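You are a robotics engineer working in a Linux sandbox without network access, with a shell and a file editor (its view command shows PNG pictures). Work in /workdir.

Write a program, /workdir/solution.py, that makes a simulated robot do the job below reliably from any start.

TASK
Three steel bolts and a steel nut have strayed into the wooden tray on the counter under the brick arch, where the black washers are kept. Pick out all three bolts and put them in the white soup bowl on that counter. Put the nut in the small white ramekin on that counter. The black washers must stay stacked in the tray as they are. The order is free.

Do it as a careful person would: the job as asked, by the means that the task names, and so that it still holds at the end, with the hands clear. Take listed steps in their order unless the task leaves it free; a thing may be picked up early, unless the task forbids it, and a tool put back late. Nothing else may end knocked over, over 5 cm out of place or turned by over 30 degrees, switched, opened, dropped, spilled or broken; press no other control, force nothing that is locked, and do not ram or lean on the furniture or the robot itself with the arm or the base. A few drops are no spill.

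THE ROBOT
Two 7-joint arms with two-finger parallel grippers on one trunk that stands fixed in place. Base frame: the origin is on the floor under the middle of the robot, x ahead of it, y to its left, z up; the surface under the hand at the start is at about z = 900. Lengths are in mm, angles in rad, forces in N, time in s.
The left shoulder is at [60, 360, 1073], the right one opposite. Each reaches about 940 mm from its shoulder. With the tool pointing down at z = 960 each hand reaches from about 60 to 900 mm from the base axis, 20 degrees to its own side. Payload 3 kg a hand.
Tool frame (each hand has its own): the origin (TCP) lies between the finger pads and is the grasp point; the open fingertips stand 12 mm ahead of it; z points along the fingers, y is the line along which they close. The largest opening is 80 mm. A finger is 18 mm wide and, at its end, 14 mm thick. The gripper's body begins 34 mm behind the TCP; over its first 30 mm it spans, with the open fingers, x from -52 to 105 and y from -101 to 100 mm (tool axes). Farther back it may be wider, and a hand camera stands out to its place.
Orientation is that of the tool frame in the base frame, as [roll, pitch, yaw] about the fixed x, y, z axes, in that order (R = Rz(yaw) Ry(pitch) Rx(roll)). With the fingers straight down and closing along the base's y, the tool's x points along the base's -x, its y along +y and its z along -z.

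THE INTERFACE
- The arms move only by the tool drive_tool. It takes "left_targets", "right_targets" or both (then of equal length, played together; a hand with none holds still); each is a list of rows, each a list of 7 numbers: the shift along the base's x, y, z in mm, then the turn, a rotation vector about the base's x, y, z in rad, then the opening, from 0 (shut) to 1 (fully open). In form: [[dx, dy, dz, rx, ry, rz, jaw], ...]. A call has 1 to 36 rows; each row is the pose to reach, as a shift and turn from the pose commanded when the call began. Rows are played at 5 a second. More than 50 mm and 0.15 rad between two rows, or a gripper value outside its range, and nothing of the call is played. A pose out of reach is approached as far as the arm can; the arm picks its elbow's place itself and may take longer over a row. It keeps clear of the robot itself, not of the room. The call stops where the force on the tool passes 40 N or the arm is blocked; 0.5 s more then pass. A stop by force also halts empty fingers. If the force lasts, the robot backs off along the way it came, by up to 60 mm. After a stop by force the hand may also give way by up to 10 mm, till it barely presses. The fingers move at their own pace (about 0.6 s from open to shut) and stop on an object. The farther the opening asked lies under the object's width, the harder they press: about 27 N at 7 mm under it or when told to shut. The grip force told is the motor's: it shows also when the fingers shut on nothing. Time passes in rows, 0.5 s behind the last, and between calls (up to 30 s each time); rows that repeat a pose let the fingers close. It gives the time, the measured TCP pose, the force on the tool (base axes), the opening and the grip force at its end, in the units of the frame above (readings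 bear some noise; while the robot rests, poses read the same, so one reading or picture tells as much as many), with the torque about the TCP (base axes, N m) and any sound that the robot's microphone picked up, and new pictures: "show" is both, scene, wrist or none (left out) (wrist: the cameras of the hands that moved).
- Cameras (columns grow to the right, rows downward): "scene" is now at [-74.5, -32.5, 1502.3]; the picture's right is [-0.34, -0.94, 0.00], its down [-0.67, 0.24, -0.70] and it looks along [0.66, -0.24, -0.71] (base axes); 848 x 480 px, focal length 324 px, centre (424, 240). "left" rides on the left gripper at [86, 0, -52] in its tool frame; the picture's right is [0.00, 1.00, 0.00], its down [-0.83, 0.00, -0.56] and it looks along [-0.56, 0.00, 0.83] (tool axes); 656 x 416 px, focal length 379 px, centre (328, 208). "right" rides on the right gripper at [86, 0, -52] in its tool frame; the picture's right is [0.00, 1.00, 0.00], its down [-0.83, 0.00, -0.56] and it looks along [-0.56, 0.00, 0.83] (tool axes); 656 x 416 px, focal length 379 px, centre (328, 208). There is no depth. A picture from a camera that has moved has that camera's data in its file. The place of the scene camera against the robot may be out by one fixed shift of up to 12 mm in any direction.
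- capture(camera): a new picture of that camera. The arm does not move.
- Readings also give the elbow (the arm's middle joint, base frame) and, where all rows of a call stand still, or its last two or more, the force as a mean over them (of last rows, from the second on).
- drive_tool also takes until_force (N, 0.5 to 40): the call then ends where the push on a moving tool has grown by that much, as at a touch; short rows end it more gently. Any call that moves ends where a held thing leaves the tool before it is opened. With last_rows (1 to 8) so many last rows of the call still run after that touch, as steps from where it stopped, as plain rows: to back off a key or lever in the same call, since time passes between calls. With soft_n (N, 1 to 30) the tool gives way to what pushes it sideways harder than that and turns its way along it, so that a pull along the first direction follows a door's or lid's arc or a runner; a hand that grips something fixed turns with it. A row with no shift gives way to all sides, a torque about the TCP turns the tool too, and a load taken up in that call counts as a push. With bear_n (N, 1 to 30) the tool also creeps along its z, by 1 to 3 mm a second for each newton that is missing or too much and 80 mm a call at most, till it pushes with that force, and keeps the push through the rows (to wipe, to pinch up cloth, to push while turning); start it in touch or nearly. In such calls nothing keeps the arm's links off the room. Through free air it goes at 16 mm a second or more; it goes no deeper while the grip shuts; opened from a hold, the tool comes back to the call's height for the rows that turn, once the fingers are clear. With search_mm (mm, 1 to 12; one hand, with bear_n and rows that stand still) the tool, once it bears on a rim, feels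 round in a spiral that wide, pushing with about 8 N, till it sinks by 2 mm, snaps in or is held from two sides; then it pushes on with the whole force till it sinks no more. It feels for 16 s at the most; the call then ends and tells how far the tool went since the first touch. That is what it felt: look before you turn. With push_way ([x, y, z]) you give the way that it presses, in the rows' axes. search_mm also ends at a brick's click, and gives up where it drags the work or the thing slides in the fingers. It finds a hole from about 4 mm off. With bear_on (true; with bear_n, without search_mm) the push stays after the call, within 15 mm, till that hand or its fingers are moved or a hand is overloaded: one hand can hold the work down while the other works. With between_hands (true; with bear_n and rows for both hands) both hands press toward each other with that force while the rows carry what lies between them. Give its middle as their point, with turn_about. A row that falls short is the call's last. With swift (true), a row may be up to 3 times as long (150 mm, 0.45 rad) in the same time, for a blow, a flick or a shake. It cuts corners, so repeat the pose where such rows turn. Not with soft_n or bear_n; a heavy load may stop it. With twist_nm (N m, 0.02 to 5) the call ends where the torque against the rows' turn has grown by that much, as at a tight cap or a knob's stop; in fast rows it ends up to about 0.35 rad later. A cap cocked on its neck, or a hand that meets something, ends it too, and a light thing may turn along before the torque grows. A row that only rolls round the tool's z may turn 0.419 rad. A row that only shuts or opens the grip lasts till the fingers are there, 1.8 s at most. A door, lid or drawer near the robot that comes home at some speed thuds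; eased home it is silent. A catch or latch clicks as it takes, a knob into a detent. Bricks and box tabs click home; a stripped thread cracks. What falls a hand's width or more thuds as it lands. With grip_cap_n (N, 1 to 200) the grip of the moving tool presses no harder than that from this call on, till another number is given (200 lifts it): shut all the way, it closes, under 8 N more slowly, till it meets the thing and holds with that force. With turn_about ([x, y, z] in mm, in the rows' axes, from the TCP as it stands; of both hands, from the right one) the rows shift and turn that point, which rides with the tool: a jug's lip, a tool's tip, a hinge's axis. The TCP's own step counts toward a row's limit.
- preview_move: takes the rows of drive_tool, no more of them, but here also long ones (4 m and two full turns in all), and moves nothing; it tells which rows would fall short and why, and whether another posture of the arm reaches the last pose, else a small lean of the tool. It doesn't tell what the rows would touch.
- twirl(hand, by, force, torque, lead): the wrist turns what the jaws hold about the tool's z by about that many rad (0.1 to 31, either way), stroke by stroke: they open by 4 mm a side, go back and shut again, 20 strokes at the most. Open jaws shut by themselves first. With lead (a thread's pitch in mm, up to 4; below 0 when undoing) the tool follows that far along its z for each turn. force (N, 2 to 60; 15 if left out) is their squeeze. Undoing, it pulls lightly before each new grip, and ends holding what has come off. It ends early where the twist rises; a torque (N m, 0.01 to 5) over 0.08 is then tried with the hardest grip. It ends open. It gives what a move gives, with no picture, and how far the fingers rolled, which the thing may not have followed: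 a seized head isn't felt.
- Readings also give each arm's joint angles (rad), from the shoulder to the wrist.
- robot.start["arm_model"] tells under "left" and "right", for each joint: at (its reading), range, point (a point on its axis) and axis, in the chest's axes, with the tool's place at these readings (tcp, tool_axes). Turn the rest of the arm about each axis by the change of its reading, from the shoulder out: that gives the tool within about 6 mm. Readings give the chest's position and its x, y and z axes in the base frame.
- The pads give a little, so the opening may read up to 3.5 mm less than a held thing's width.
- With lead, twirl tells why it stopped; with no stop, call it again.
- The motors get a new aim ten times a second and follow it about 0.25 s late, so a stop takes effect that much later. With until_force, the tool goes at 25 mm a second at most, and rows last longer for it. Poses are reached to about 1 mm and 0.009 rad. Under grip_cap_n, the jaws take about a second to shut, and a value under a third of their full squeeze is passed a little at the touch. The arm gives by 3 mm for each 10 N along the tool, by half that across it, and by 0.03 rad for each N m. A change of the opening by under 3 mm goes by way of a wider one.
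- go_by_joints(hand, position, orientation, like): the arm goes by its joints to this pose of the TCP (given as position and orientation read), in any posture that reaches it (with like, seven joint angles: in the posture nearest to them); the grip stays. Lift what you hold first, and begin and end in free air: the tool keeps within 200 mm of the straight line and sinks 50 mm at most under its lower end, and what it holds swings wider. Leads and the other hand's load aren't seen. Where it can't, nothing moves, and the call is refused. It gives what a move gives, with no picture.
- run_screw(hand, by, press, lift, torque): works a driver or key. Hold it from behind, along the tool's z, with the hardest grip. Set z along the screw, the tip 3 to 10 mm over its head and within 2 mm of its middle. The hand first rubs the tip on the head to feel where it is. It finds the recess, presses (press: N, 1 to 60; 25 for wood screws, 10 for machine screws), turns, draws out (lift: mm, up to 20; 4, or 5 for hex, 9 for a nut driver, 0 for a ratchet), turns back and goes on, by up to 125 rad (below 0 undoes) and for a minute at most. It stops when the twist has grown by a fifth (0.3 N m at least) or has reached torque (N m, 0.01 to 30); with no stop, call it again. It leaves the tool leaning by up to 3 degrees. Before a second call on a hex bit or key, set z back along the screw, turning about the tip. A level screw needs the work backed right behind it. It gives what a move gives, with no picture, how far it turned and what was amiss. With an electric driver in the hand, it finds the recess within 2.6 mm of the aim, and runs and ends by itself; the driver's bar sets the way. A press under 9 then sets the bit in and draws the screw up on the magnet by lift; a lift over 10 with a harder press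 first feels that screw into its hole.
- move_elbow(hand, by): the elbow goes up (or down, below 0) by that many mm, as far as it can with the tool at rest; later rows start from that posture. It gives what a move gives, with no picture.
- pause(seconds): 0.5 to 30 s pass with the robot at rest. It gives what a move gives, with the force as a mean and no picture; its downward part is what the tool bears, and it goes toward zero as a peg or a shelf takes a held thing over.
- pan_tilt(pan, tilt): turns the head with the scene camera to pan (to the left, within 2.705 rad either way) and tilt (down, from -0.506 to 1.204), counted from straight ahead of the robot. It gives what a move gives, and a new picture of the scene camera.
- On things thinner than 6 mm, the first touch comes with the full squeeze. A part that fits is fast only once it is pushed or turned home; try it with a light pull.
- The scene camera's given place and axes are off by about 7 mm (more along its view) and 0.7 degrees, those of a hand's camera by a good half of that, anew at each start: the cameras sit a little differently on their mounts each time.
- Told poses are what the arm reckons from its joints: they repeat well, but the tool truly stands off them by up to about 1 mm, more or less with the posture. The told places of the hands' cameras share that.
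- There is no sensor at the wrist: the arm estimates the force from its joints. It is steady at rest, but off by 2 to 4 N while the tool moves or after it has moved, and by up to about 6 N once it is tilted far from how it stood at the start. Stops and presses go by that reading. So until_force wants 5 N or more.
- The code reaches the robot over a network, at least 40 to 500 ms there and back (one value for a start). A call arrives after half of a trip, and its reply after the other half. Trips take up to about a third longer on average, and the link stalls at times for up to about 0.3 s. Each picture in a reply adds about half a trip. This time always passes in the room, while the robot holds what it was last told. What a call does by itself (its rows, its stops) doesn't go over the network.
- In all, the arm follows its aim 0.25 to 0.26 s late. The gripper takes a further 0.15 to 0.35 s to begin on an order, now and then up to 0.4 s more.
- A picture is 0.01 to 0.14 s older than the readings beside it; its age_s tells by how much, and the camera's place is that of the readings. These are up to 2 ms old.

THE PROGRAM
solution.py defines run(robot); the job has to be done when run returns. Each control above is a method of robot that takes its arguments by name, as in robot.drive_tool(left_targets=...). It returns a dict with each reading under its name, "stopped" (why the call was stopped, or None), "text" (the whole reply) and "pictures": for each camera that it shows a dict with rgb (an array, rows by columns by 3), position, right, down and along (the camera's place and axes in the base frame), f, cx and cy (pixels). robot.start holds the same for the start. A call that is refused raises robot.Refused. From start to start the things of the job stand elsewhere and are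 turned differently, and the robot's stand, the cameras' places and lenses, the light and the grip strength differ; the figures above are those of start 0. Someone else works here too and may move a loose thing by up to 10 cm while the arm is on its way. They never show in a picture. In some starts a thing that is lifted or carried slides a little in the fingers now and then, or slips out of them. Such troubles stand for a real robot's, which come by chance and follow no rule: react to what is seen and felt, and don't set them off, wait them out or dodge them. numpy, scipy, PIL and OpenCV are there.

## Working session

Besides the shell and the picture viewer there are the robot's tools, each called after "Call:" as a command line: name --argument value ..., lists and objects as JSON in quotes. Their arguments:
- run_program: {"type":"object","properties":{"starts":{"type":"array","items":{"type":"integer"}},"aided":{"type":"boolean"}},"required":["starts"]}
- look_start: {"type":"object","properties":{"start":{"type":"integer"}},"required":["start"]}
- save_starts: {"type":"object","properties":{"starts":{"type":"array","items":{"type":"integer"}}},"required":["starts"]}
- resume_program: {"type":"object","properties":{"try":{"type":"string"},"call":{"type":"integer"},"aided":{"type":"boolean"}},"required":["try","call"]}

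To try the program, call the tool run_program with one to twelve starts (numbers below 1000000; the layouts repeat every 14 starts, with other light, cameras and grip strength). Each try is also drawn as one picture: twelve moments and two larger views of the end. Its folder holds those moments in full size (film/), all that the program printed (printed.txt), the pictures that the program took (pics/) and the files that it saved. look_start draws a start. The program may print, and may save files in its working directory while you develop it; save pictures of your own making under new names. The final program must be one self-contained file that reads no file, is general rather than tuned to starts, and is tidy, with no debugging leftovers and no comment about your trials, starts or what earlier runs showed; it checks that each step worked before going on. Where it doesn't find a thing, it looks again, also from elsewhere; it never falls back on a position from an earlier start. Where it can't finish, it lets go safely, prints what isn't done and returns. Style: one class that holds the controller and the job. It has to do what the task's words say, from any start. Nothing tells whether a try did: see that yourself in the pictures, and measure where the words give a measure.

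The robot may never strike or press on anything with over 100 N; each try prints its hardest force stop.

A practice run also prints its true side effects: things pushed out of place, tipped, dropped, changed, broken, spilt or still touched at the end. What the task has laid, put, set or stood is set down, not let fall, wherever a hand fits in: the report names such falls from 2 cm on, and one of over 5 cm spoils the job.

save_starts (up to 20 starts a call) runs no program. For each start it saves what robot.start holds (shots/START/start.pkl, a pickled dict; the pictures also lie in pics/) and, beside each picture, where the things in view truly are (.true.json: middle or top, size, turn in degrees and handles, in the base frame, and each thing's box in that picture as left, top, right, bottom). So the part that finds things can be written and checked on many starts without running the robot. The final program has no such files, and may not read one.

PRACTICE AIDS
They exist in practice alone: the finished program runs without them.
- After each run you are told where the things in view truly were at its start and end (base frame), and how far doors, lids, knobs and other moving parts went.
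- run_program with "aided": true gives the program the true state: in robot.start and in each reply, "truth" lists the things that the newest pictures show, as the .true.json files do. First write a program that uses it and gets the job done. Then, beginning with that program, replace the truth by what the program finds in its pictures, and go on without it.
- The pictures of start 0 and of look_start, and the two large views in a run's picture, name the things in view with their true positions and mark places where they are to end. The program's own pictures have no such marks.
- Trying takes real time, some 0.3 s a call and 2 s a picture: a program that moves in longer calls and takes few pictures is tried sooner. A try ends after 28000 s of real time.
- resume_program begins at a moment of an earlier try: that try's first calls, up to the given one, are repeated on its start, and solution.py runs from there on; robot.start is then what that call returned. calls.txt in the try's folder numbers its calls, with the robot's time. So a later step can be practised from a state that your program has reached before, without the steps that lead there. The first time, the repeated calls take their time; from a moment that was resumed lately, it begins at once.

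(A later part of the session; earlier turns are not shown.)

View /workdir/dbg/w0.png

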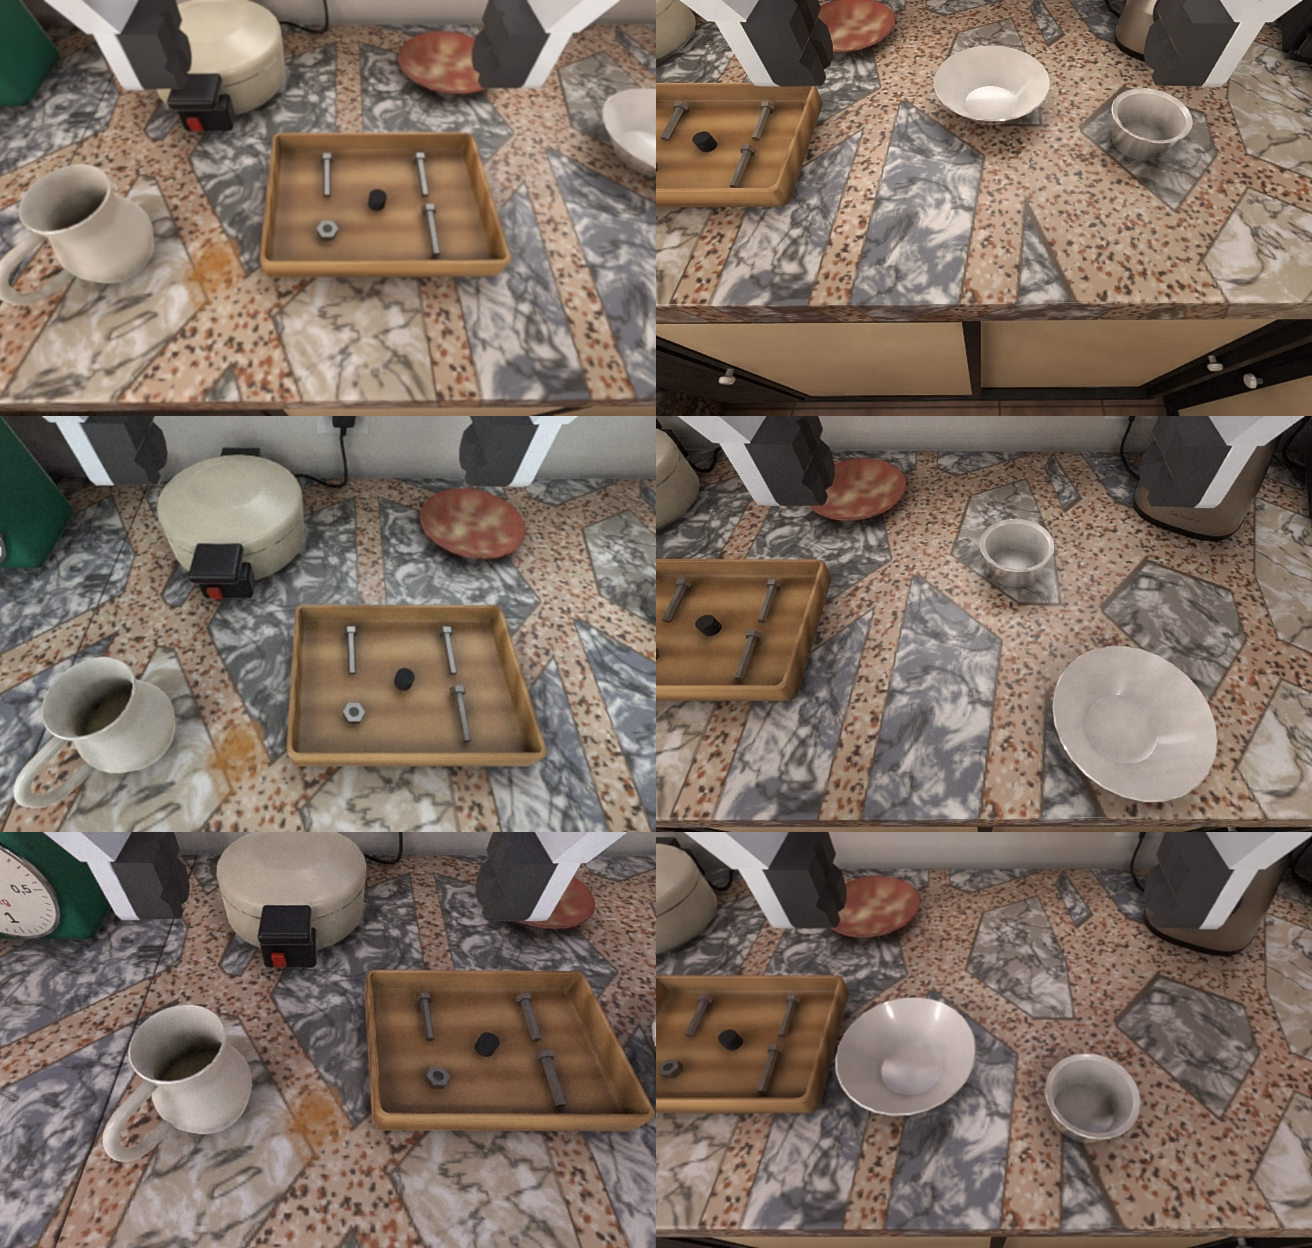

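Call:
look_start --start 9

```text
time_s: 0.0
left_position: [586.9, 271.1, 1238.4]
left_orientation: [3.141, 0.0, -3.141]
left_ft_force: [0.0, 0.0, 0.0]
left_wrist_torque: [0.0, 0.0, 0.0]
left_width: 80.0
left_finger_force: 0.2
left_joint angles: [0.098, -0.08, 0.066, 1.733, 0.005, 1.489, 0.162]
left_elbow: [116.1, 349.1, 1395.0]
right_position: [482.8, -181.8, 1197.8]
right_orientation: [-3.142, 0.0, -3.142]
right_ft_force: [0.0, 0.0, 0.0]
right_wrist_torque: [0.0, 0.0, 0.0]
right_width: 80.0
right_finger_force: 0.1
right_joint angles: [0.209, -0.326, 0.162, 2.089, 0.052, 1.375, 0.354]
right_elbow: [32.8, -351.9, 1398.1]
chest position: [-0.1, 0.2, 1072.7]
chest axes: [[1.0, -0.0004, 0.0], [0.0004, 1.0, 0.0], [0.0, 0.0, 1.0]]
head pan, tilt: [-0.021, 0.714]
pictures: runs/002_start9/pics/000_scene.png, runs/002_start9/pics/000_right.png, runs/002_start9/pics/000_left.png
```

```bash
cd /workdir && cat > solution.py <<'E'
import numpy as np, pickle
from scipy.spatial.transform import Rotation as Rot
R0 = np.diag([-1.,1.,-1.])
def frame(yaw, lean=(0,0)):
    return Rot.from_rotvec([lean[1],-lean[0],0]).as_matrix() @ Rot.from_euler('z',yaw).as_matrix() @ R0
class J:
    def __init__(s, robot):
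        s.r=robot; s.last=robot.start; s.log=[]
        s.ori={h:np.zeros(3) for h in ('left','right')}
        s.keep(robot.start,'start')
    def keep(s,rep,tag):
        if 'left_position' in rep: s.last=rep
        s.log.append((tag,rep)); return rep
    def pose(s,h):
        return np.array(s.last[h+'_position']), Rot.from_euler('xyz',s.last[h+'_orientation']).as_matrix()
    def move(s,h,p,yaw,lean=(0,0),jaw=1.,step=40,**kw):
        p0,_=s.pose(h); o0=s.ori[h]; o1=np.array([yaw,*lean]); p=np.array(p,float)
        n=int(max(np.linalg.norm(p-p0)/step,(abs(o1[0]-o0[0])+np.linalg.norm(o1[1:]-o0[1:]))/.13))+1
        ts=list(np.arange(1,n+1)/n)+[1]
        while ts:
            part,ts=ts[:18],ts[18:]
            pb,Rb=s.pose(h); rows=[]
            for t in part:
                o=o0+(o1-o0)*t
                rows.append([*map(float,p0+(p-p0)*t-pb),*map(float,Rot.from_matrix(frame(o[0],o[1:])@Rb.T).as_rotvec()),jaw])
            rep=s.keep(s.r.drive_tool(**{h+'_targets':rows},**kw),'move')
            if rep['stopped']: break
        s.ori[h]=o1
        pb,Rb=s.pose(h)
        print(h,'t',rep['time_s'],'err',(pb-p).round(1),round(Rot.from_matrix(frame(yaw,lean)@Rb.T).magnitude(),3),rep['stopped'],rep[h+'_ft_force'],rep[h+'_width'],rep[h+'_finger_force'],rep[h+'_joint angles'],rep[h+'_elbow'])
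        return rep
    def cap(s,c):
        return s.keep(s.r.capture(camera=c),'cap')
    def go(s):
        T=s.r.start['truth']; print(T if not isinstance(T,list) else T[:2])
        th=T['things'] if isinstance(T,dict) else T
        bolts=sorted([t['centre'] for t in th if t['name']=='bolt'])
        nut=[t['centre'] for t in th if t['name']=='nut'][0]
        bowl=[t['centre'] for t in th if t['name']=='soup bowl'][0]
        ram=[t['centre'] for t in th if t['name']=='ramekin'][0]
        s.move('right',[620,-300,1200],np.pi/2); rep=s.cap('right'); print(rep['text'],list(rep))
        s.move('right',[620,-300,1200],np.pi,(.6,0)); s.cap('right')
        s.move('left',[620,150,1200],-np.pi/2); s.cap('left')
        s.move('left',[620,150,1200],-np.pi,(.6,0)); s.cap('left'); s.cap('scene')
        b=np.array(bolts[-1])
        s.move('left',[b[0]-20,b[1],990],-np.pi,(.25,0),jaw=.45); s.cap('left'); s.cap('scene'); s.cap('right')
        s.move('left',[b[0],b[1],935],-np.pi,(.25,0),jaw=.45)
        rep=s.move('left',[b[0],b[1],915],-np.pi,(.25,0),jaw=.45,step=3,until_force=6); print(rep['text'])
        p,_=s.pose('left')
        s.move('left',p+[0,0,1.5],-np.pi,(.25,0),jaw=.45); s.cap('left')
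        s.move('left',p+[0,0,1.5],-np.pi,(.25,0),jaw=0); s.cap('left')
        s.move('left',p+[0,0,45],-np.pi,(.25,0),jaw=0); s.cap('left')
        s.move('left',[800,20,965],-np.pi,(.25,0),jaw=0)
        s.move('left',[620,-110,965],-np.pi,(.25,0),jaw=0); s.cap('left')
        rep=s.move('left',[620,-110,912],-np.pi,(.25,0),jaw=0,step=4,until_force=6); print(rep['text'])
        p,_=s.pose('left')
        s.move('left',p,-np.pi,(.25,0),jaw=.4)
        s.move('left',p+[-20,0,80],-np.pi,(.25,0),jaw=.4); s.cap('left'); s.cap('scene')
        s.move('left',[620,200,1200],-np.pi,(.6,0))
        s.move('right',[600,-110,995],np.pi,(.1,0),jaw=.45); rep=s.cap('right'); print(rep['truth'])
        s.move('right',[620,-110,930],np.pi,(.1,0),jaw=.45)
        s.move('right',[620,-110,914.5],np.pi,(.1,0),jaw=.45,step=4,until_force=6)
        s.move('right',[620,-110,914.5],np.pi,(.1,0),jaw=0)
        s.move('right',[620,-110,985],np.pi,(.1,0),jaw=0)
        s.move('right',[bowl[0],bowl[1],985],np.pi,(.1,0),jaw=0); s.cap('right'); s.cap('scene')
        rep=s.move('right',[bowl[0],bowl[1],915],np.pi,(.1,0),jaw=0,step=4,until_force=6); print(rep['text']); s.cap('right'); s.cap('scene');s.cap('left')
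        p,_=s.pose('right')
        s.move('right',p,np.pi,(.1,0),jaw=.3)
        s.move('right',p+[0,0,100],np.pi,(.1,0),jaw=.3); rep=s.cap('right'); print(rep['truth'])
        s.move('right',[600,-60,1100],np.pi,(0,0),jaw=.3)
        s.move('left',[600,200,1180],-np.pi/2,(0,-.7),jaw=1); s.cap('left'); s.cap('scene')
        s.move('right',[600,-60,1100],np.pi/2,(0,0),jaw=.3);s.cap('left')
        print(s.r.preview_move(right_targets=[[100,0,-180,0,0,0,1],[180,0,-180,0,0,0,1],[200,0,-180,0,0,0,1],[220,0,-180,0,0,0,1],[260,0,-180,0,0,0,1]]))
def run(robot):
    j=J(robot)
    try: j.go()
    finally: pickle.dump(j.log,open('log.pkl','wb'))
E
```

```text
(no output)
```

Call:
run_program --starts '[0]' --aided true

```text
start 0: the program ran to its end; ended at 74 s after 54 calls; force stops 0; side effects: none; picture: runs/003_start0/film.png
truly, at the start (base frame, mm): bolt middle [782.0, 155.0, 912.0], turned 180.0 degrees; soup bowl middle [782.0, -218.0, 924.0], turned 160.0 degrees; bolt middle [702.0, 35.0, 912.0], turned 180.0 degrees; bolt middle [782.0, 35.0, 912.0], turned 180.0 degrees; nut middle [702.0, 155.0, 911.0], turned -180.0 degrees; ramekin middle [786.0, -386.0, 925.0], turned 95.0 degrees; tap washer middle [742.0, 95.0, 909.0], turned -180.0 degrees; tap washer middle [742.0, 95.0, 915.0], turned 180.0 degrees; tap washer middle [742.0, 95.0, 921.0], turned 180.0 degrees; batter jug middle [659.0, 402.0, 955.0], turned 150.0 degrees; fruit tray middle [742.0, 95.0, 917.0], turned -180.0 degrees
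truly, at the end (base frame, mm): bolt middle [782.0, -217.0, 911.0], turned -179.0 degrees; soup bowl middle [782.0, -218.0, 924.0], turned 160.0 degrees; bolt middle [702.0, 35.0, 912.0], turned -180.0 degrees; bolt middle [782.0, 35.0, 912.0], turned -180.0 degrees; nut middle [702.0, 155.0, 911.0], turned -180.0 degrees; ramekin middle [786.0, -386.0, 925.0], turned 95.0 degrees; tap washer middle [742.0, 95.0, 909.0], turned -180.0 degrees; tap washer middle [742.0, 95.0, 915.0], turned -180.0 degrees; tap washer middle [742.0, 95.0, 921.0], turned -180.0 degrees; fruit tray middle [742.0, 95.0, 917.0], turned -180.0 degrees; batter jug middle [659.0, 402.0, 955.0], turned 150.0 degrees; wafer iron switch middle [860.0, 332.0, 927.0], turned to -11.0 degrees (shut -11.0, open 11.0)
truly, parts that move: blender dial turns from 0 (shut) to 100 (open) degrees: 0 at the start, 0 to 0 on the way, 0 at the end; wafer iron switch turns from -11 (shut) to 11 (open) degrees: -11 at the start, -11 to -11 on the way, -11 at the end; wafer iron lid turns from 0 (shut) to 92 (open) degrees: -0 at the start, -0 to -0 on the way, -0 at the end
me': 'wafer iron lid', 'centre': [986.0, 320.0, 977.0], 'handles': [[860.0, 320.0, 974.0]], 'moves': 'turns', 'axis': [0.0, 1.0, 0.0], 'pivot': [1110.0, 320.0, 966.0], 'now': -0.0, 'shut_open': [0.0, 92.0]}]
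right t 63.6 err [-0.1  0.5  0.6] 0.007 None [0.5, -2.7, 0.0] 23.4 0.1 [0.361, 0.199, 0.161, 1.738, -0.04, 1.211, -2.606] [188.0, -297.1, 1367.0]
left t 69.2 err [ 0.2  0.9 -0.4] 0.003 None [2.2, -2.0, -0.1] 79.8 0.0 [0.365, -0.059, -0.276, 1.957, 0.719, 1.262, -1.719] [125.0, 359.0, 1393.1]
right t 73.2 err [ 0.   0.3 -0.2] 0.003 None [0.2, -1.5, 1.0] 23.4 0.1 [0.447, 0.194, 0.066, 1.744, -0.016, 1.204, -1.054] [184.9, -294.0, 1367.1]
{'stopped': None, 'text': 'right hand would fall short: row 4, 5 (row 4: the arm is stretched; short by 12.0 mm and 0.0 rad; no clear posture reaches the last pose from here)', 'right hand would fall short': 'row 4, 5 (row 4: the arm is stretched; short by 12.0 mm and 0.0 rad; no clear posture reaches the last pose from here)', 'truth': [{'name': 'bolt', 'centre': [782.0, -217.0, 911.0], 'size': [60.0, 18.0, 16.0], 'yaw': -179.0, 'tilt': 4, 'foot_top_z': [902.0, 921.0]}, {'name': 'soup bowl', 'centre': [782.0, -218.0, 924.0], 'size': [160.0, 152.0, 48.0], 'yaw': 160.0, 'tilt': 0, 'foot_top_z': [900.0, 948.0]}, {'name': 'bolt', 'centre': [702.0, 35.0, 912.0], 'size': [60.0, 18.0, 16.0], 'yaw': -180.0, 'tilt': 4, 'foot_top_z': [903.0, 922.0]}, {'name': 'bolt', 'centre': [782.0, 35.0, 912.0], 'size': [60.0, 18.0, 16.0], 'yaw': -180.0, 'tilt': 4, 'foot_top_z': [903.0, 922.0]}, {'name': 'nut', 'centre': [702.0, 155.0, 911.0], 'size': [21.0, 24.0, 10.0], 'yaw': -180.0, 'tilt': 0, 'foot_top_z': [906.0, 916.0]}, {'name': 'ramekin', 'centre': [786.0, -386.0, 925.0], 'size': [100.0, 95.0, 50.0], 'yaw': 95.0, 'tilt': 0, 'foot_top_z': [900.0, 950.0]}, {'name': 'tap washer', 'centre': [742.0, 95.0, 921.0], 'size': [22.0, 22.0, 6.0], 'yaw': -180.0, 'tilt': 0, 'foot_top_z': [918.0, 924.0]}, {'name': 'fruit tray', 'centre': [742.0, 95.0, 917.0], 'size': [190.0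, 260.0, 35.0], 'yaw': -180.0, 'tilt': 0, 'foot_top_z': [900.0, 935.0]}, {'name': 'batter jug', 'centre': [659.0, 402.0, 955.0], 'size': [141.0, 93.0, 111.0], 'yaw': 150.0, 'tilt': 0, 'foot_top_z': [900.0, 1011.0], 'handles': [[604.0, 434.0, 970.0]]}, {'name': 'wafer iron switch', 'centre': [860.0, 332.0, 927.0], 'handles': [[856.0, 332.0, 934.0]], 'moves': 'turns', 'axis': [0.0, 1.0, 0.0], 'pivot': [862.0, 332.0, 927.0], 'now': -11.0, 'shut_open': [-11.0, 11.0]}], 'pictures': {}}
```

```bash
cd /workdir && ls runs/003_start0 runs/003_start0/pics | head -80 | tr '\n' ' '; cut -c1-260 runs/003_start0/printed.txt | grep -v "^right_\|^chest\|^head\|elbow\|joint" | head -90
```

```text
runs/003_start0: calls.txt film film.png log.pkl pics printed.txt solution.py  runs/003_start0/pics: 000_left.json 000_left.png 000_right.json 000_right.png 000_scene.json 000_scene.png 002_right.json 002_right.png 005_right.json 005_right.png 007_left.json 007_left.png 010_left.json 010_left.png 011_scene.json 011_scene.png 013_left.json 013_left.png 014_scene.json 014_scene.png 015_right.json 015_right.png 019_left.json 019_left.png 022_left.json 022_left.png 024_left.json 024_left.png 028_left.json 028_left.png 033_left.json 033_left.png 034_scene.json 034_scene.png 038_right.json 038_right.png 045_right.json 045_right.png 046_scene.json 046_scene.png 048_right.json 048_right.png 049_scene.json 049_scene.png 050_left.json 050_left.png 053_right.json 053_right.png 059_left.json 059_left.png 060_scene.json 060_scene.png 062_left.json 062_left.png [{'name': 'bolt', 'centre': [782.0, 155.0, 912.0], 'size': [60.0, 18.0, 16.0], 'yaw': 180.0, 'tilt': 4, 'foot_top_z': [903.0, 922.0]}, {'name': 'soup bowl', 'centre': [782.0, -218.0, 924.0], 'size': [160.0, 152.0, 48.0], 'yaw': 160.0, 'tilt': 0, 'foot_top_z':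 
right t 3.4 err [ 0.3  0.2 -0.6] 0.004 None [-0.2, -0.5, -0.1] 80.1 0.0 [0.143, 0.003, -0.037, 1.733, -0.002, 1.408, -1.463] [143.0, -350.9, 1389.0]
taken ['stopped', 'text', 'taken', 'truth', 'pictures']
right t 8.0 err [-0.2 -0.2  0.6] 0.002 None [0.8, -0.3, 0.3] 80.1 0.0 [0.243, -0.291, -0.12, 2.265, -0.183, 0.574, -2.902] [51.0, -373.1, 1398.8]
left t 11.8 err [ 0.7  0.  -0.5] 0.001 None [1.2, 0.1, 0.5] 80.1 0.0 [0.29, 0.119, 0.073, 1.59, -0.009, 1.435, -1.204] [172.1, 320.1, 1376.9]
left t 16.3 err [-0.7  0.2  0.2] 0.004 None [1.8, -0.4, -0.8] 80.1 0.0 [0.312, -0.171, 0.075, 2.128, -0.339, 0.648, -2.539] [83.9, 345.9, 1398.2]
left t 19.1 err [ 0.3 -0.4 -0.4] 0.008 None [2.2, -1.6, 1.1] 36.0 0.1 [0.234, 0.522, 0.073, 1.613, -0.166, 0.775, -2.74] [281.2, 300.9, 1306.1]
left t 21.2 err [0.3 0.4 0.9] 0.003 None [1.8, -1.8, 1.7] 36.0 0.1 [0.244, 0.651, 0.049, 1.546, -0.15, 0.71, -2.756] [307.9, 294.0, 1275.0]
left t 23.5 err [-0.2  0.2  5.5] 0.008 stopped in row 8 (left hand): the force on the tool changed by as much as was asked; the commanded pose now lies on the row's line, as far along as the tool got [1.2, -0.5, 2.1] 36.0 0.1 [0.243, 0.67, 0.052, 1.557, -0.159
time_s: 23.5
left_position: [781.8, 155.2, 920.5]
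left_orientation: [3.142, -0.253, -0.007]
left_ft_force: [1.2, -0.5, 2.1]
left_wrist_torque: [0.19, 0.04, 0.05]
left_width: 36.0
left_finger_force: 0.1
stopped in row 8 (left hand): the force on the tool changed by as much as was asked; the commanded pose now lies on the row's line, as far along as the tool got
left t 24.5 err [ 0.1 -0.3 -0.3] 0.004 None [0.9, -0.3, 1.3] 36.0 0.1 [0.244, 0.67, 0.049, 1.555, -0.159, 0.679, -2.747] [311.9, 293.0, 1270.0]
left t 26.4 err [ 0.3 -0.3  0.4] 0.004 None [0.6, 0.4, 1.1] 8.8 27.4 [0.244, 0.668, 0.051, 1.555, -0.159, 0.681, -2.747] [311.9, 293.0, 1270.0]
left t 27.9 err [-0.3  0.4 -0.3] 0.01 None [3.1, 0.4, -1.0] 8.8 27.2 [0.227, 0.611, 0.072, 1.532, -0.147, 0.766, -2.77] [300.9, 297.9, 1285.0]
left t 29.8 err [ 0.  -0.1  0.1] 0.005 None [1.6, 0.7, 0.6] 8.8 26.8 [0.401, 0.878, 0.082, 1.07, -0.208, 0.979, -2.601] [329.9, 238.1, 1211.0]
left t 31.9 err [ 0.1 -0.5  0.3] 0.004 None [2.3, 0.8, 0.3] 8.8 26.8 [0.663, 0.576, 0.077, 1.576, -0.288, 0.822, -2.239] [246.0, 207.1, 1292.9]
left t 35.8 err [0.1 0.1 3.7] 0.004 stopped in row 15 (left hand): the force on the tool changed by as much as was asked; the commanded pose now lies on the row's line, as far along as the tool got [2.6, -1.2, 0.0] 8.8 26.9 [0.663, 0.642, 0.07, 1.599, -0.316, 
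time_s: 35.8
left_position: [620.1, -109.9, 915.7]
left_orientation: [-3.14, -0.253, -0.002]
left_ft_force: [2.6, -1.2, 0.0]
left_wrist_torque: [0.16, 0.11, 0.01]
left_width: 8.8
left_finger_force: 26.9
stopped in row 15 (left hand): the force on the tool changed by as much as was asked; the commanded pose now lies on the row's line, as far along as the tool got
left t 36.9 err [0. 0. 0.] 0.004 None [2.7, -1.3, -0.5] 31.5 0.1 [0.663, 0.642, 0.07, 1.599, -0.316, 0.733, -2.21] [258.2, 198.1, 1276.9]
left t 38.4 err [-0.2  0.1  0.3] 0.004 None [2.0, 1.1, -0.3] 31.5 0.0 [0.656, 0.494, 0.106, 1.625, -0.293, 0.862, -2.224] [230.1, 218.0, 1312.0]
left t 41.8 err [ 0.3 -0.2 -0.4] 0.009 None [3.1, -1.3, 1.5] 79.8 0.0 [0.391, -0.222, -0.084, 2.187, -0.321, 0.62, -2.621] [73.0, 362.0, 1399.0]
right t 44.2 err [-0.6  0.4  0.2] 0.006 None [1.9, -0.7, 1.3] 36.8 0.0 [0.382, 0.178, 0.063, 2.07, -0.075, 0.803, -2.653] [184.8, -304.0, 1369.0]
[{'name': 'bolt', 'centre': [620.0, -110.0, 906.0], 'size': [60.0, 18.0, 16.0], 'yaw': -180.0, 'tilt': 4, 'foot_top_z': [897.0, 916.0]}, {'name': 'soup bowl', 'centre': [782.0, -218.0, 924.0], 'size': [160.0, 152.0, 48.0], 'yaw': 160.0, 'tilt': 0, 'foot_top_z'
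right t 45.8 err [ 0.4 -1.2  0.2] 0.008 None [0.8, -1.4, 2.6] 36.8 0.1 [0.367, 0.328, 0.059, 2.039, -0.087, 0.688, -2.649] [225.9, -291.0, 1345.9]
right t 47.4 err [ 0.3  0.  -0.5] 0.006 None [2.1, -0.9, 1.5] 36.8 0.0 [0.37, 0.356, 0.058, 2.051, -0.103, 0.644, -2.644] [232.9, -287.8, 1341.0]
right t 49.0 err [0.  0.5 0.3] 0.008 None [1.5, -2.1, -0.5] 8.8 27.2 [0.372, 0.358, 0.058, 2.039, -0.103, 0.665, -2.635] [233.0, -287.1, 1340.2]
right t 50.3 err [ 0.1  0.1 -0.3] 0.007 None [0.2, -0.4, 1.8] 8.8 26.7 [0.354, 0.243, 0.079, 2.011, -0.084, 0.796, -2.662] [204.0, -299.9, 1360.0]
right t 52.3 err [-0.9  0.1  0. ] 0.005 None [1.2, -0.9, 1.8] 8.8 26.6 [0.197, 0.607, 0.002, 1.438, -0.019, 0.998, -2.932] [303.0, -311.2, 1285.1]
right t 57.3 err [ 0.2 -0.3  5. ] 0.007 stopped in row 18 (right hand): the force on the tool changed by as much as was asked; the commanded pose now lies on the row's line, as far along as the tool got [1.4, -0.9, 2.2] 8.8 27.2 [0.19, 0.689, 0.009, 1.475, -0.
time_s: 57.3
left_position: [620.3, 200.1, 1199.6]
left_orientation: [3.133, -0.599, 0.01]
left_ft_force: [4.1, -0.2, 0.4]
left_wrist_torque: [0.03, 0.19, 0.11]
left_width: 79.8
left_finger_force: 0.0
stopped in row 18 (right hand): the force on the tool changed by as much as was asked; the commanded pose now lies on the row's line, as far along as the tool got
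right t 59.6 err [ 0.  -0.1  0. ] 0.007 None [0.9, 0.3, 1.9] 23.4 0.0 [0.185, 0.688, 0.016, 1.48, -0.033, 0.876, -2.932] [319.9, -309.8, 1265.0]
right t 61.1 err [ 0.3  0.  -0.1] 0.008 None [-0.1, -2.5, 0.7] 23.4 0.0 [0.175, 0.579, 0.03, 1.398, -0.042, 1.059, -2.92] [298.0, -315.0, 1291.9]
[{'name': 'bolt', 'centre': [782.0, -217.0, 911.0], 'size': [60.0, 18.0, 16.0], 'yaw': -179.0, 'tilt': 4, 'foot_top_z': [902.0, 921.0]}, {'name': 'soup bowl', 'centre': [782.0, -218.0, 924.0], 'size': [160.0, 152.0, 48.0], 'yaw': 160.0, 'tilt': 0, 'foot_top_z'
right t 63.6 err [-0.1  0.5  0.6] 0.007 None [0.5, -2.7, 0.0] 23.4 0.1 [0.361, 0.199, 0.161, 1.738, -0.04, 1.211, -2.606] [188.0, -297.1, 1367.0]
left t 69.2 err [ 0.2  0.9 -0.4] 0.003 None [2.2, -2.0, -0.1] 79.8 0.0 [0.365, -0.059, -0.276, 1.957, 0.719, 1.262, -1.719] [125.0, 359.0, 1393.1]
right t 73.2 err [ 0.   0.3 -0.2] 0.003 None [0.2, -1.5, 1.0] 23.4 0.1 [0.447, 0.194, 0.066, 1.744, -0.016, 1.204, -1.054] [184.9, -294.0, 1367.1]
{'stopped': None, 'text': 'right hand would fall short: row 4, 5 (row 4: the arm is stretched; short by 12.0 mm and 0.0 rad; no clear posture reaches the last pose from here)', 'right hand would fall short': 'row 4, 5 (row 4: the arm is stretched; short by 12.
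```

View /workdir/runs/003_start0/film.png

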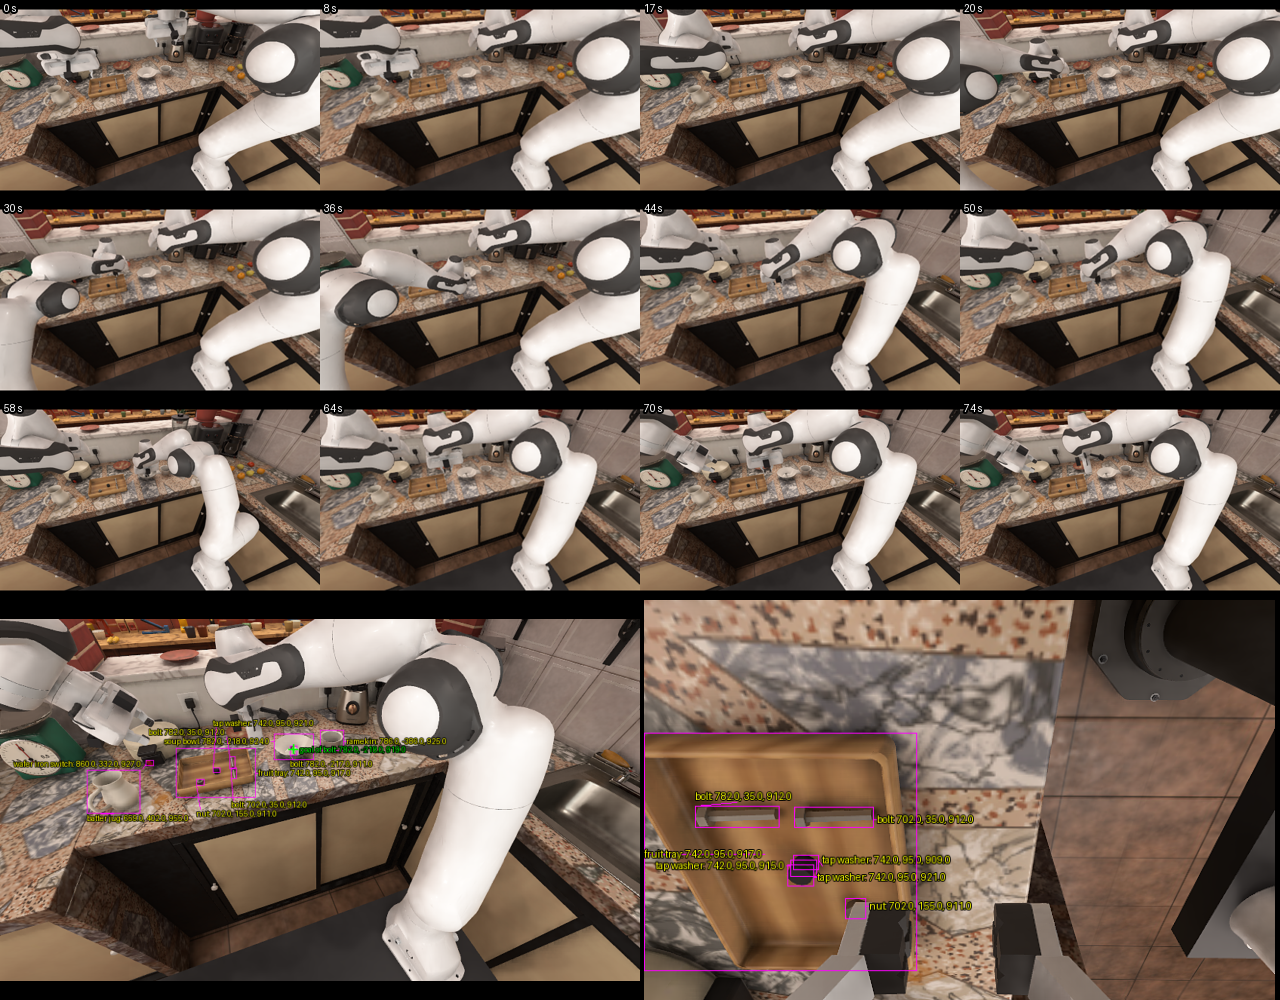

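```bash
cd /workdir && cat > mont.py <<'E'
import sys,cv2,numpy as np
out,cols,scale=sys.argv[1],int(sys.argv[2]),float(sys.argv[3])
ims=[]
for f in sys.argv[4:]:
    im=cv2.imread(f); im=cv2.resize(im,(int(656*scale),int(416*scale)),interpolation=cv2.INTER_AREA)
    cv2.putText(im,f.split('/')[-1][:-4],(4,16),0,.5,(0,255,0),1); ims.append(im)
while len(ims)%cols: ims.append(ims[0]*0)
cv2.imwrite(out,np.vstack([np.hstack(ims[i:i+cols]) for i in range(0,len(ims),cols)]))
E
cd runs/003_start0/pics; python3 ../../../mont.py /workdir/dbg/a.png 2 1 002_right.png 005_right.png 010_left.png 013_left.png 024_left.png 033_left.png;  python3 ../../../mont.py /workdir/dbg/b.png 2 1 038_right.png 045_right.png 048_right.png 053_right.png 059_left.png 062_left.png
```

```text
(no output)
```

View /workdir/dbg/a.png

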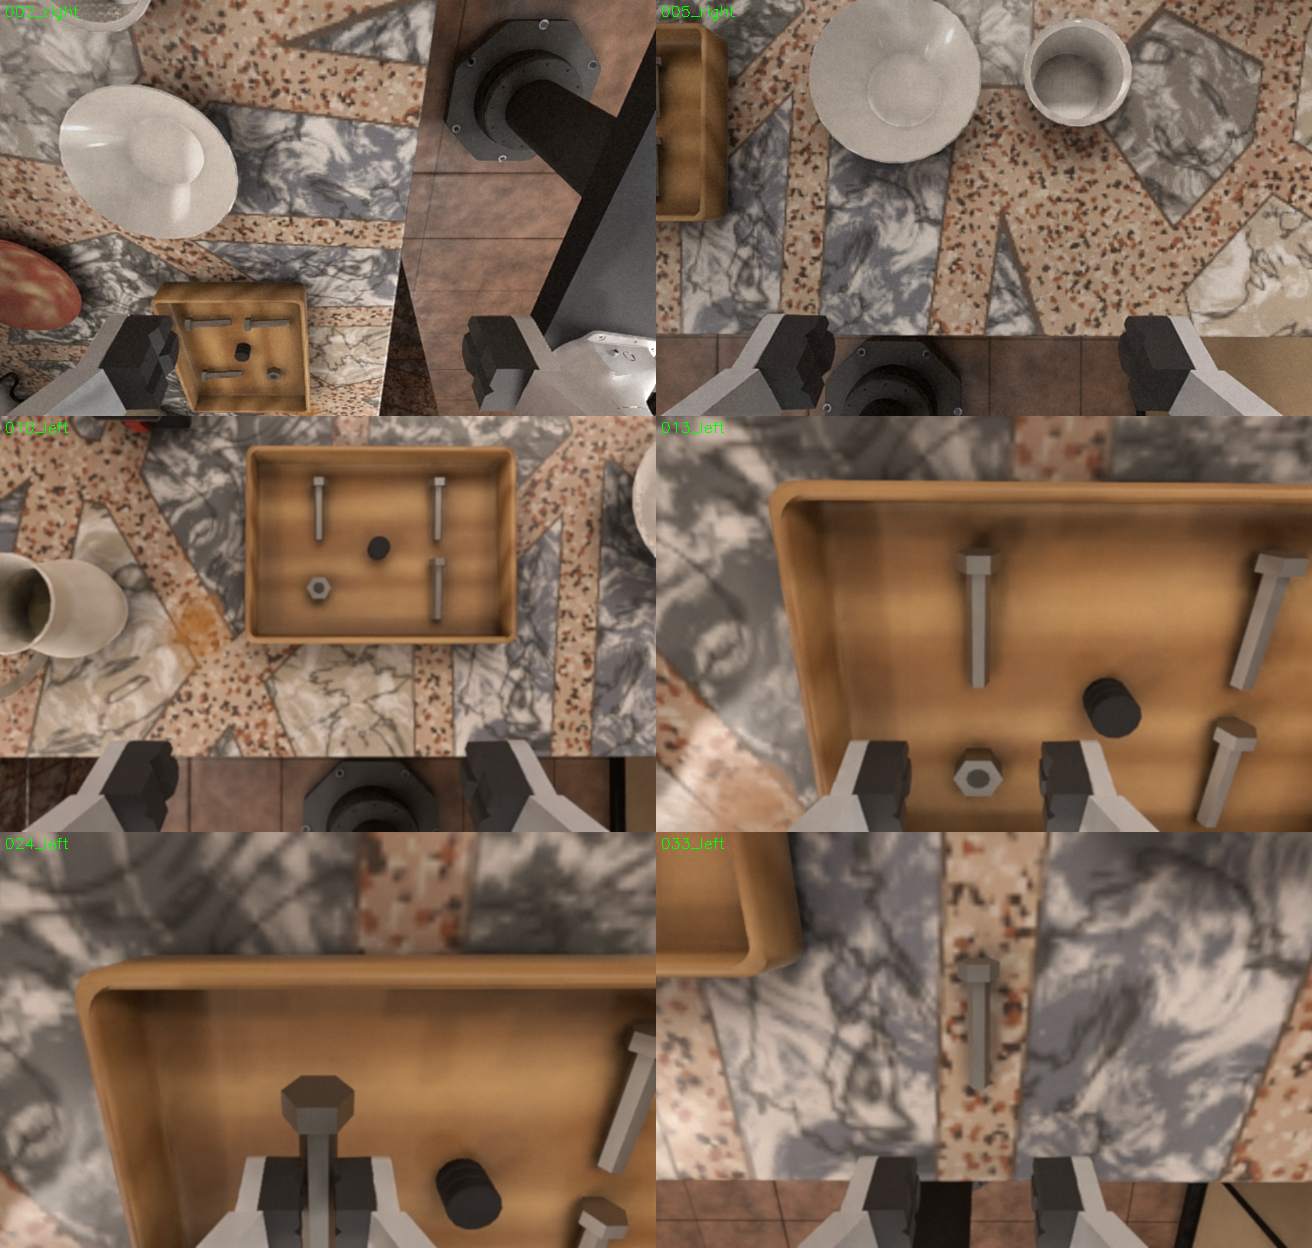

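View /workdir/dbg/b.png

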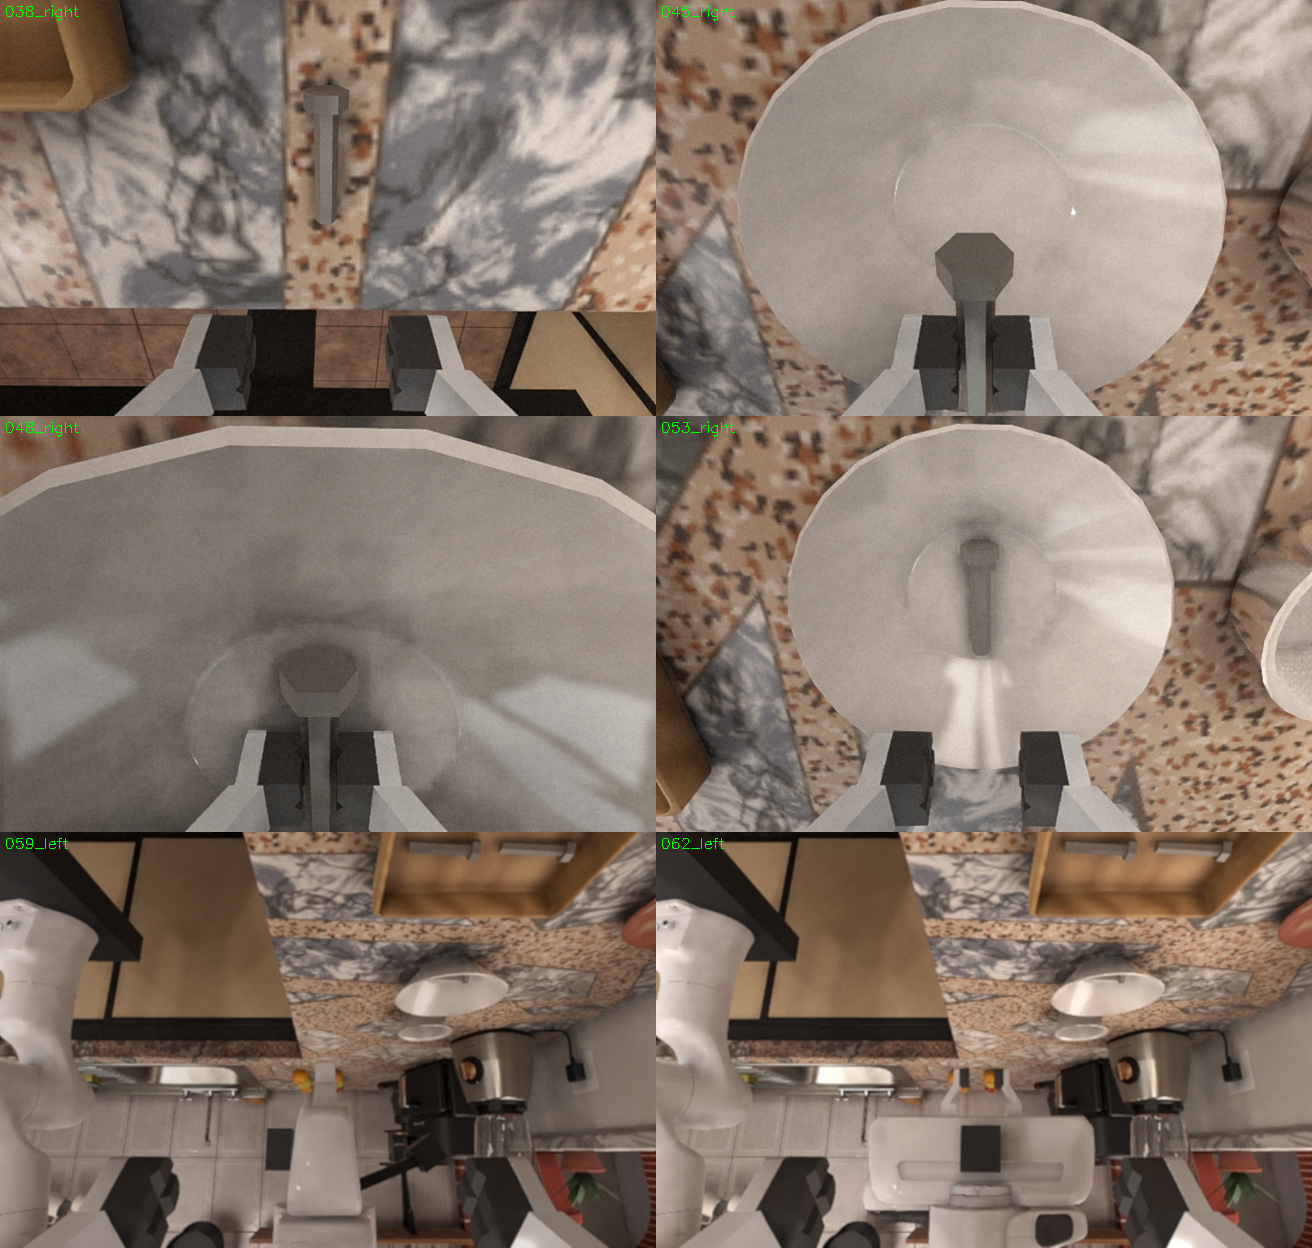

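```bash
cd /workdir && cat > g1.py <<'E'
import pickle,numpy as np,cv2
from scipy.spatial.transform import Rotation as Rot
L=pickle.load(open('runs/003_start0/log.pkl','rb'))
caps=[];last=None
for tag,r in L:
    if 'left_position' in r: last=r
    for c,p in r['pictures'].items(): caps.append((c,p,last))
def proj(p,X):
    d=X-p['position']; z=d@p['along']
    return p['cx']+p['f']*(d@p['right'])/z,p['cy']+p['f']*(d@p['down'])/z
for c,p,r in caps:
    if c!='scene':
        R=Rot.from_euler('xyz',r[c+'_orientation']).as_matrix()
        print(c,(R.T@(p['position']-r[c+'_position'])).round(1),(R.T@p['along']).round(4),(R.T@p['right']).round(4),p['age_s'])
ims=[]
for k,ax in ((-3,0),(-1,1)):
    c,p,r=caps[k]
    R=Rot.from_euler('xyz',r['right_orientation']).as_matrix();P=np.array(r['right_position'])
    s=3
    u,z=np.meshgrid(np.arange(-120,120,1/s),np.arange(-130,30,1/s))
    X=P+u[...,None]*R[:,ax]+z[...,None]*R[:,2]
    a,b=proj(p,X)
    im=cv2.remap(p['rgb'][:,:,::-1].copy(),a.astype('f4'),b.astype('f4'),cv2.INTER_CUBIC)
    for g in range(-120,120,20):
        cv2.line(im,((g+120)*s,0),((g+120)*s,999),(0,160,0),1);cv2.putText(im,str(g),((g+120)*s,12),0,.4,(0,255,255),1)
    for g in range(-120,30,20):
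        cv2.line(im,(0,(g+130)*s),(999,(g+130)*s),(0,160,0),1);cv2.putText(im,str(g),(0,(g+130)*s),0,.4,(0,255,255),1)
    ims.append(im); print(R.T@(p['position']-P))
cv2.imwrite('dbg/a.png',np.hstack(ims))
E
python3 g1.py
```

```text
right [ 87.2  -0.2 -52.4] [-0.5619 -0.0018  0.8272] [-7.0e-04  1.0e+00  1.7e-03] 0.031
left [ 86.    0.3 -52.1] [-0.5623 -0.0012  0.8269] [6.0e-04 1.0e+00 1.8e-03] 0.039
right [ 87.    1.1 -52.1] [-5.616e-01 -5.000e-04  8.275e-01] [-1.e-04  1.e+00  5.e-04] 0.038
right [ 86.    0.5 -52.5] [-0.5621  0.0018  0.8271] [ 8.0e-04  1.0e+00 -1.7e-03] 0.041
left [ 86.7   0.1 -52.2] [-0.5632  0.0018  0.8263] [ 1.8e-03  1.0e+00 -9.0e-04] 0.034
left [ 86.6  -0.6 -52.1] [-0.5616  0.0024  0.8274] [ 0.0029  1.     -0.001 ] 0.037
left [ 86.7  -1.  -52.4] [-0.5619  0.0025  0.8273] [ 0.0016  1.     -0.002 ] 0.035
right [ 86.    0.3 -52.7] [-0.5623  0.0014  0.8269] [ 1.9e-03  1.0e+00 -4.0e-04] 0.019
left [ 86.5  -0.7 -52. ] [-0.5617  0.0028  0.8273] [ 0.0014  1.     -0.0026] 0.021
left [ 86.6  -0.5 -52.3] [-0.5618  0.0031  0.8273] [ 0.0017  1.     -0.0027] 0.016
left [ 86.7  -0.4 -52.1] [-5.62e-01  8.00e-04  8.27e-01] [ 5.e-04  1.e+00 -6.e-04] 0.022
left [ 87.   -0.9 -52.2] [-5.622e-01  8.000e-04  8.270e-01] [ 9.e-04  1.e+00 -2.e-04] 0.029
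left [ 86.9  -0.4 -51.9] [-0.5624  0.0024  0.8269] [ 0.0013  1.     -0.0019] 0.021
right [ 86.    0.7 -52.6] [-5.625e-01  7.000e-04  8.267e-01] [ 3.e-04  1.e+00 -6.e-04] 0.031
right [ 85.8   0.5 -52.8] [-0.562   0.0018  0.8271] [ 0.001   1.     -0.0014] 0.048
right [ 85.6   0.2 -52.2] [-5.626e-01  7.000e-04  8.267e-01] [ 4.e-04  1.e+00 -6.e-04] 0.018
left [ 86.4  -0.6 -52.3] [-0.5623  0.0017  0.827 ] [ 0.0014  1.0001 -0.0011] 0.046
right [ 85.9  -0.  -52.3] [-0.5624  0.0028  0.827 ] [ 0.0019  1.     -0.0021] 0.022
left [ 86.4   0.1 -52.5] [-5.634e-01  3.000e-04  8.262e-01] [-2.e-04  1.e+00 -5.e-04] 0.034
left [ 86.4   0.1 -52.5] [-0.5634  0.0021  0.8262] [ 8.e-04  1.e+00 -2.e-03] 0.018
[  -0.38510015 -360.03483918  -66.31422377]
[-360.16860002   -1.25124677  -65.3185574 ]
```

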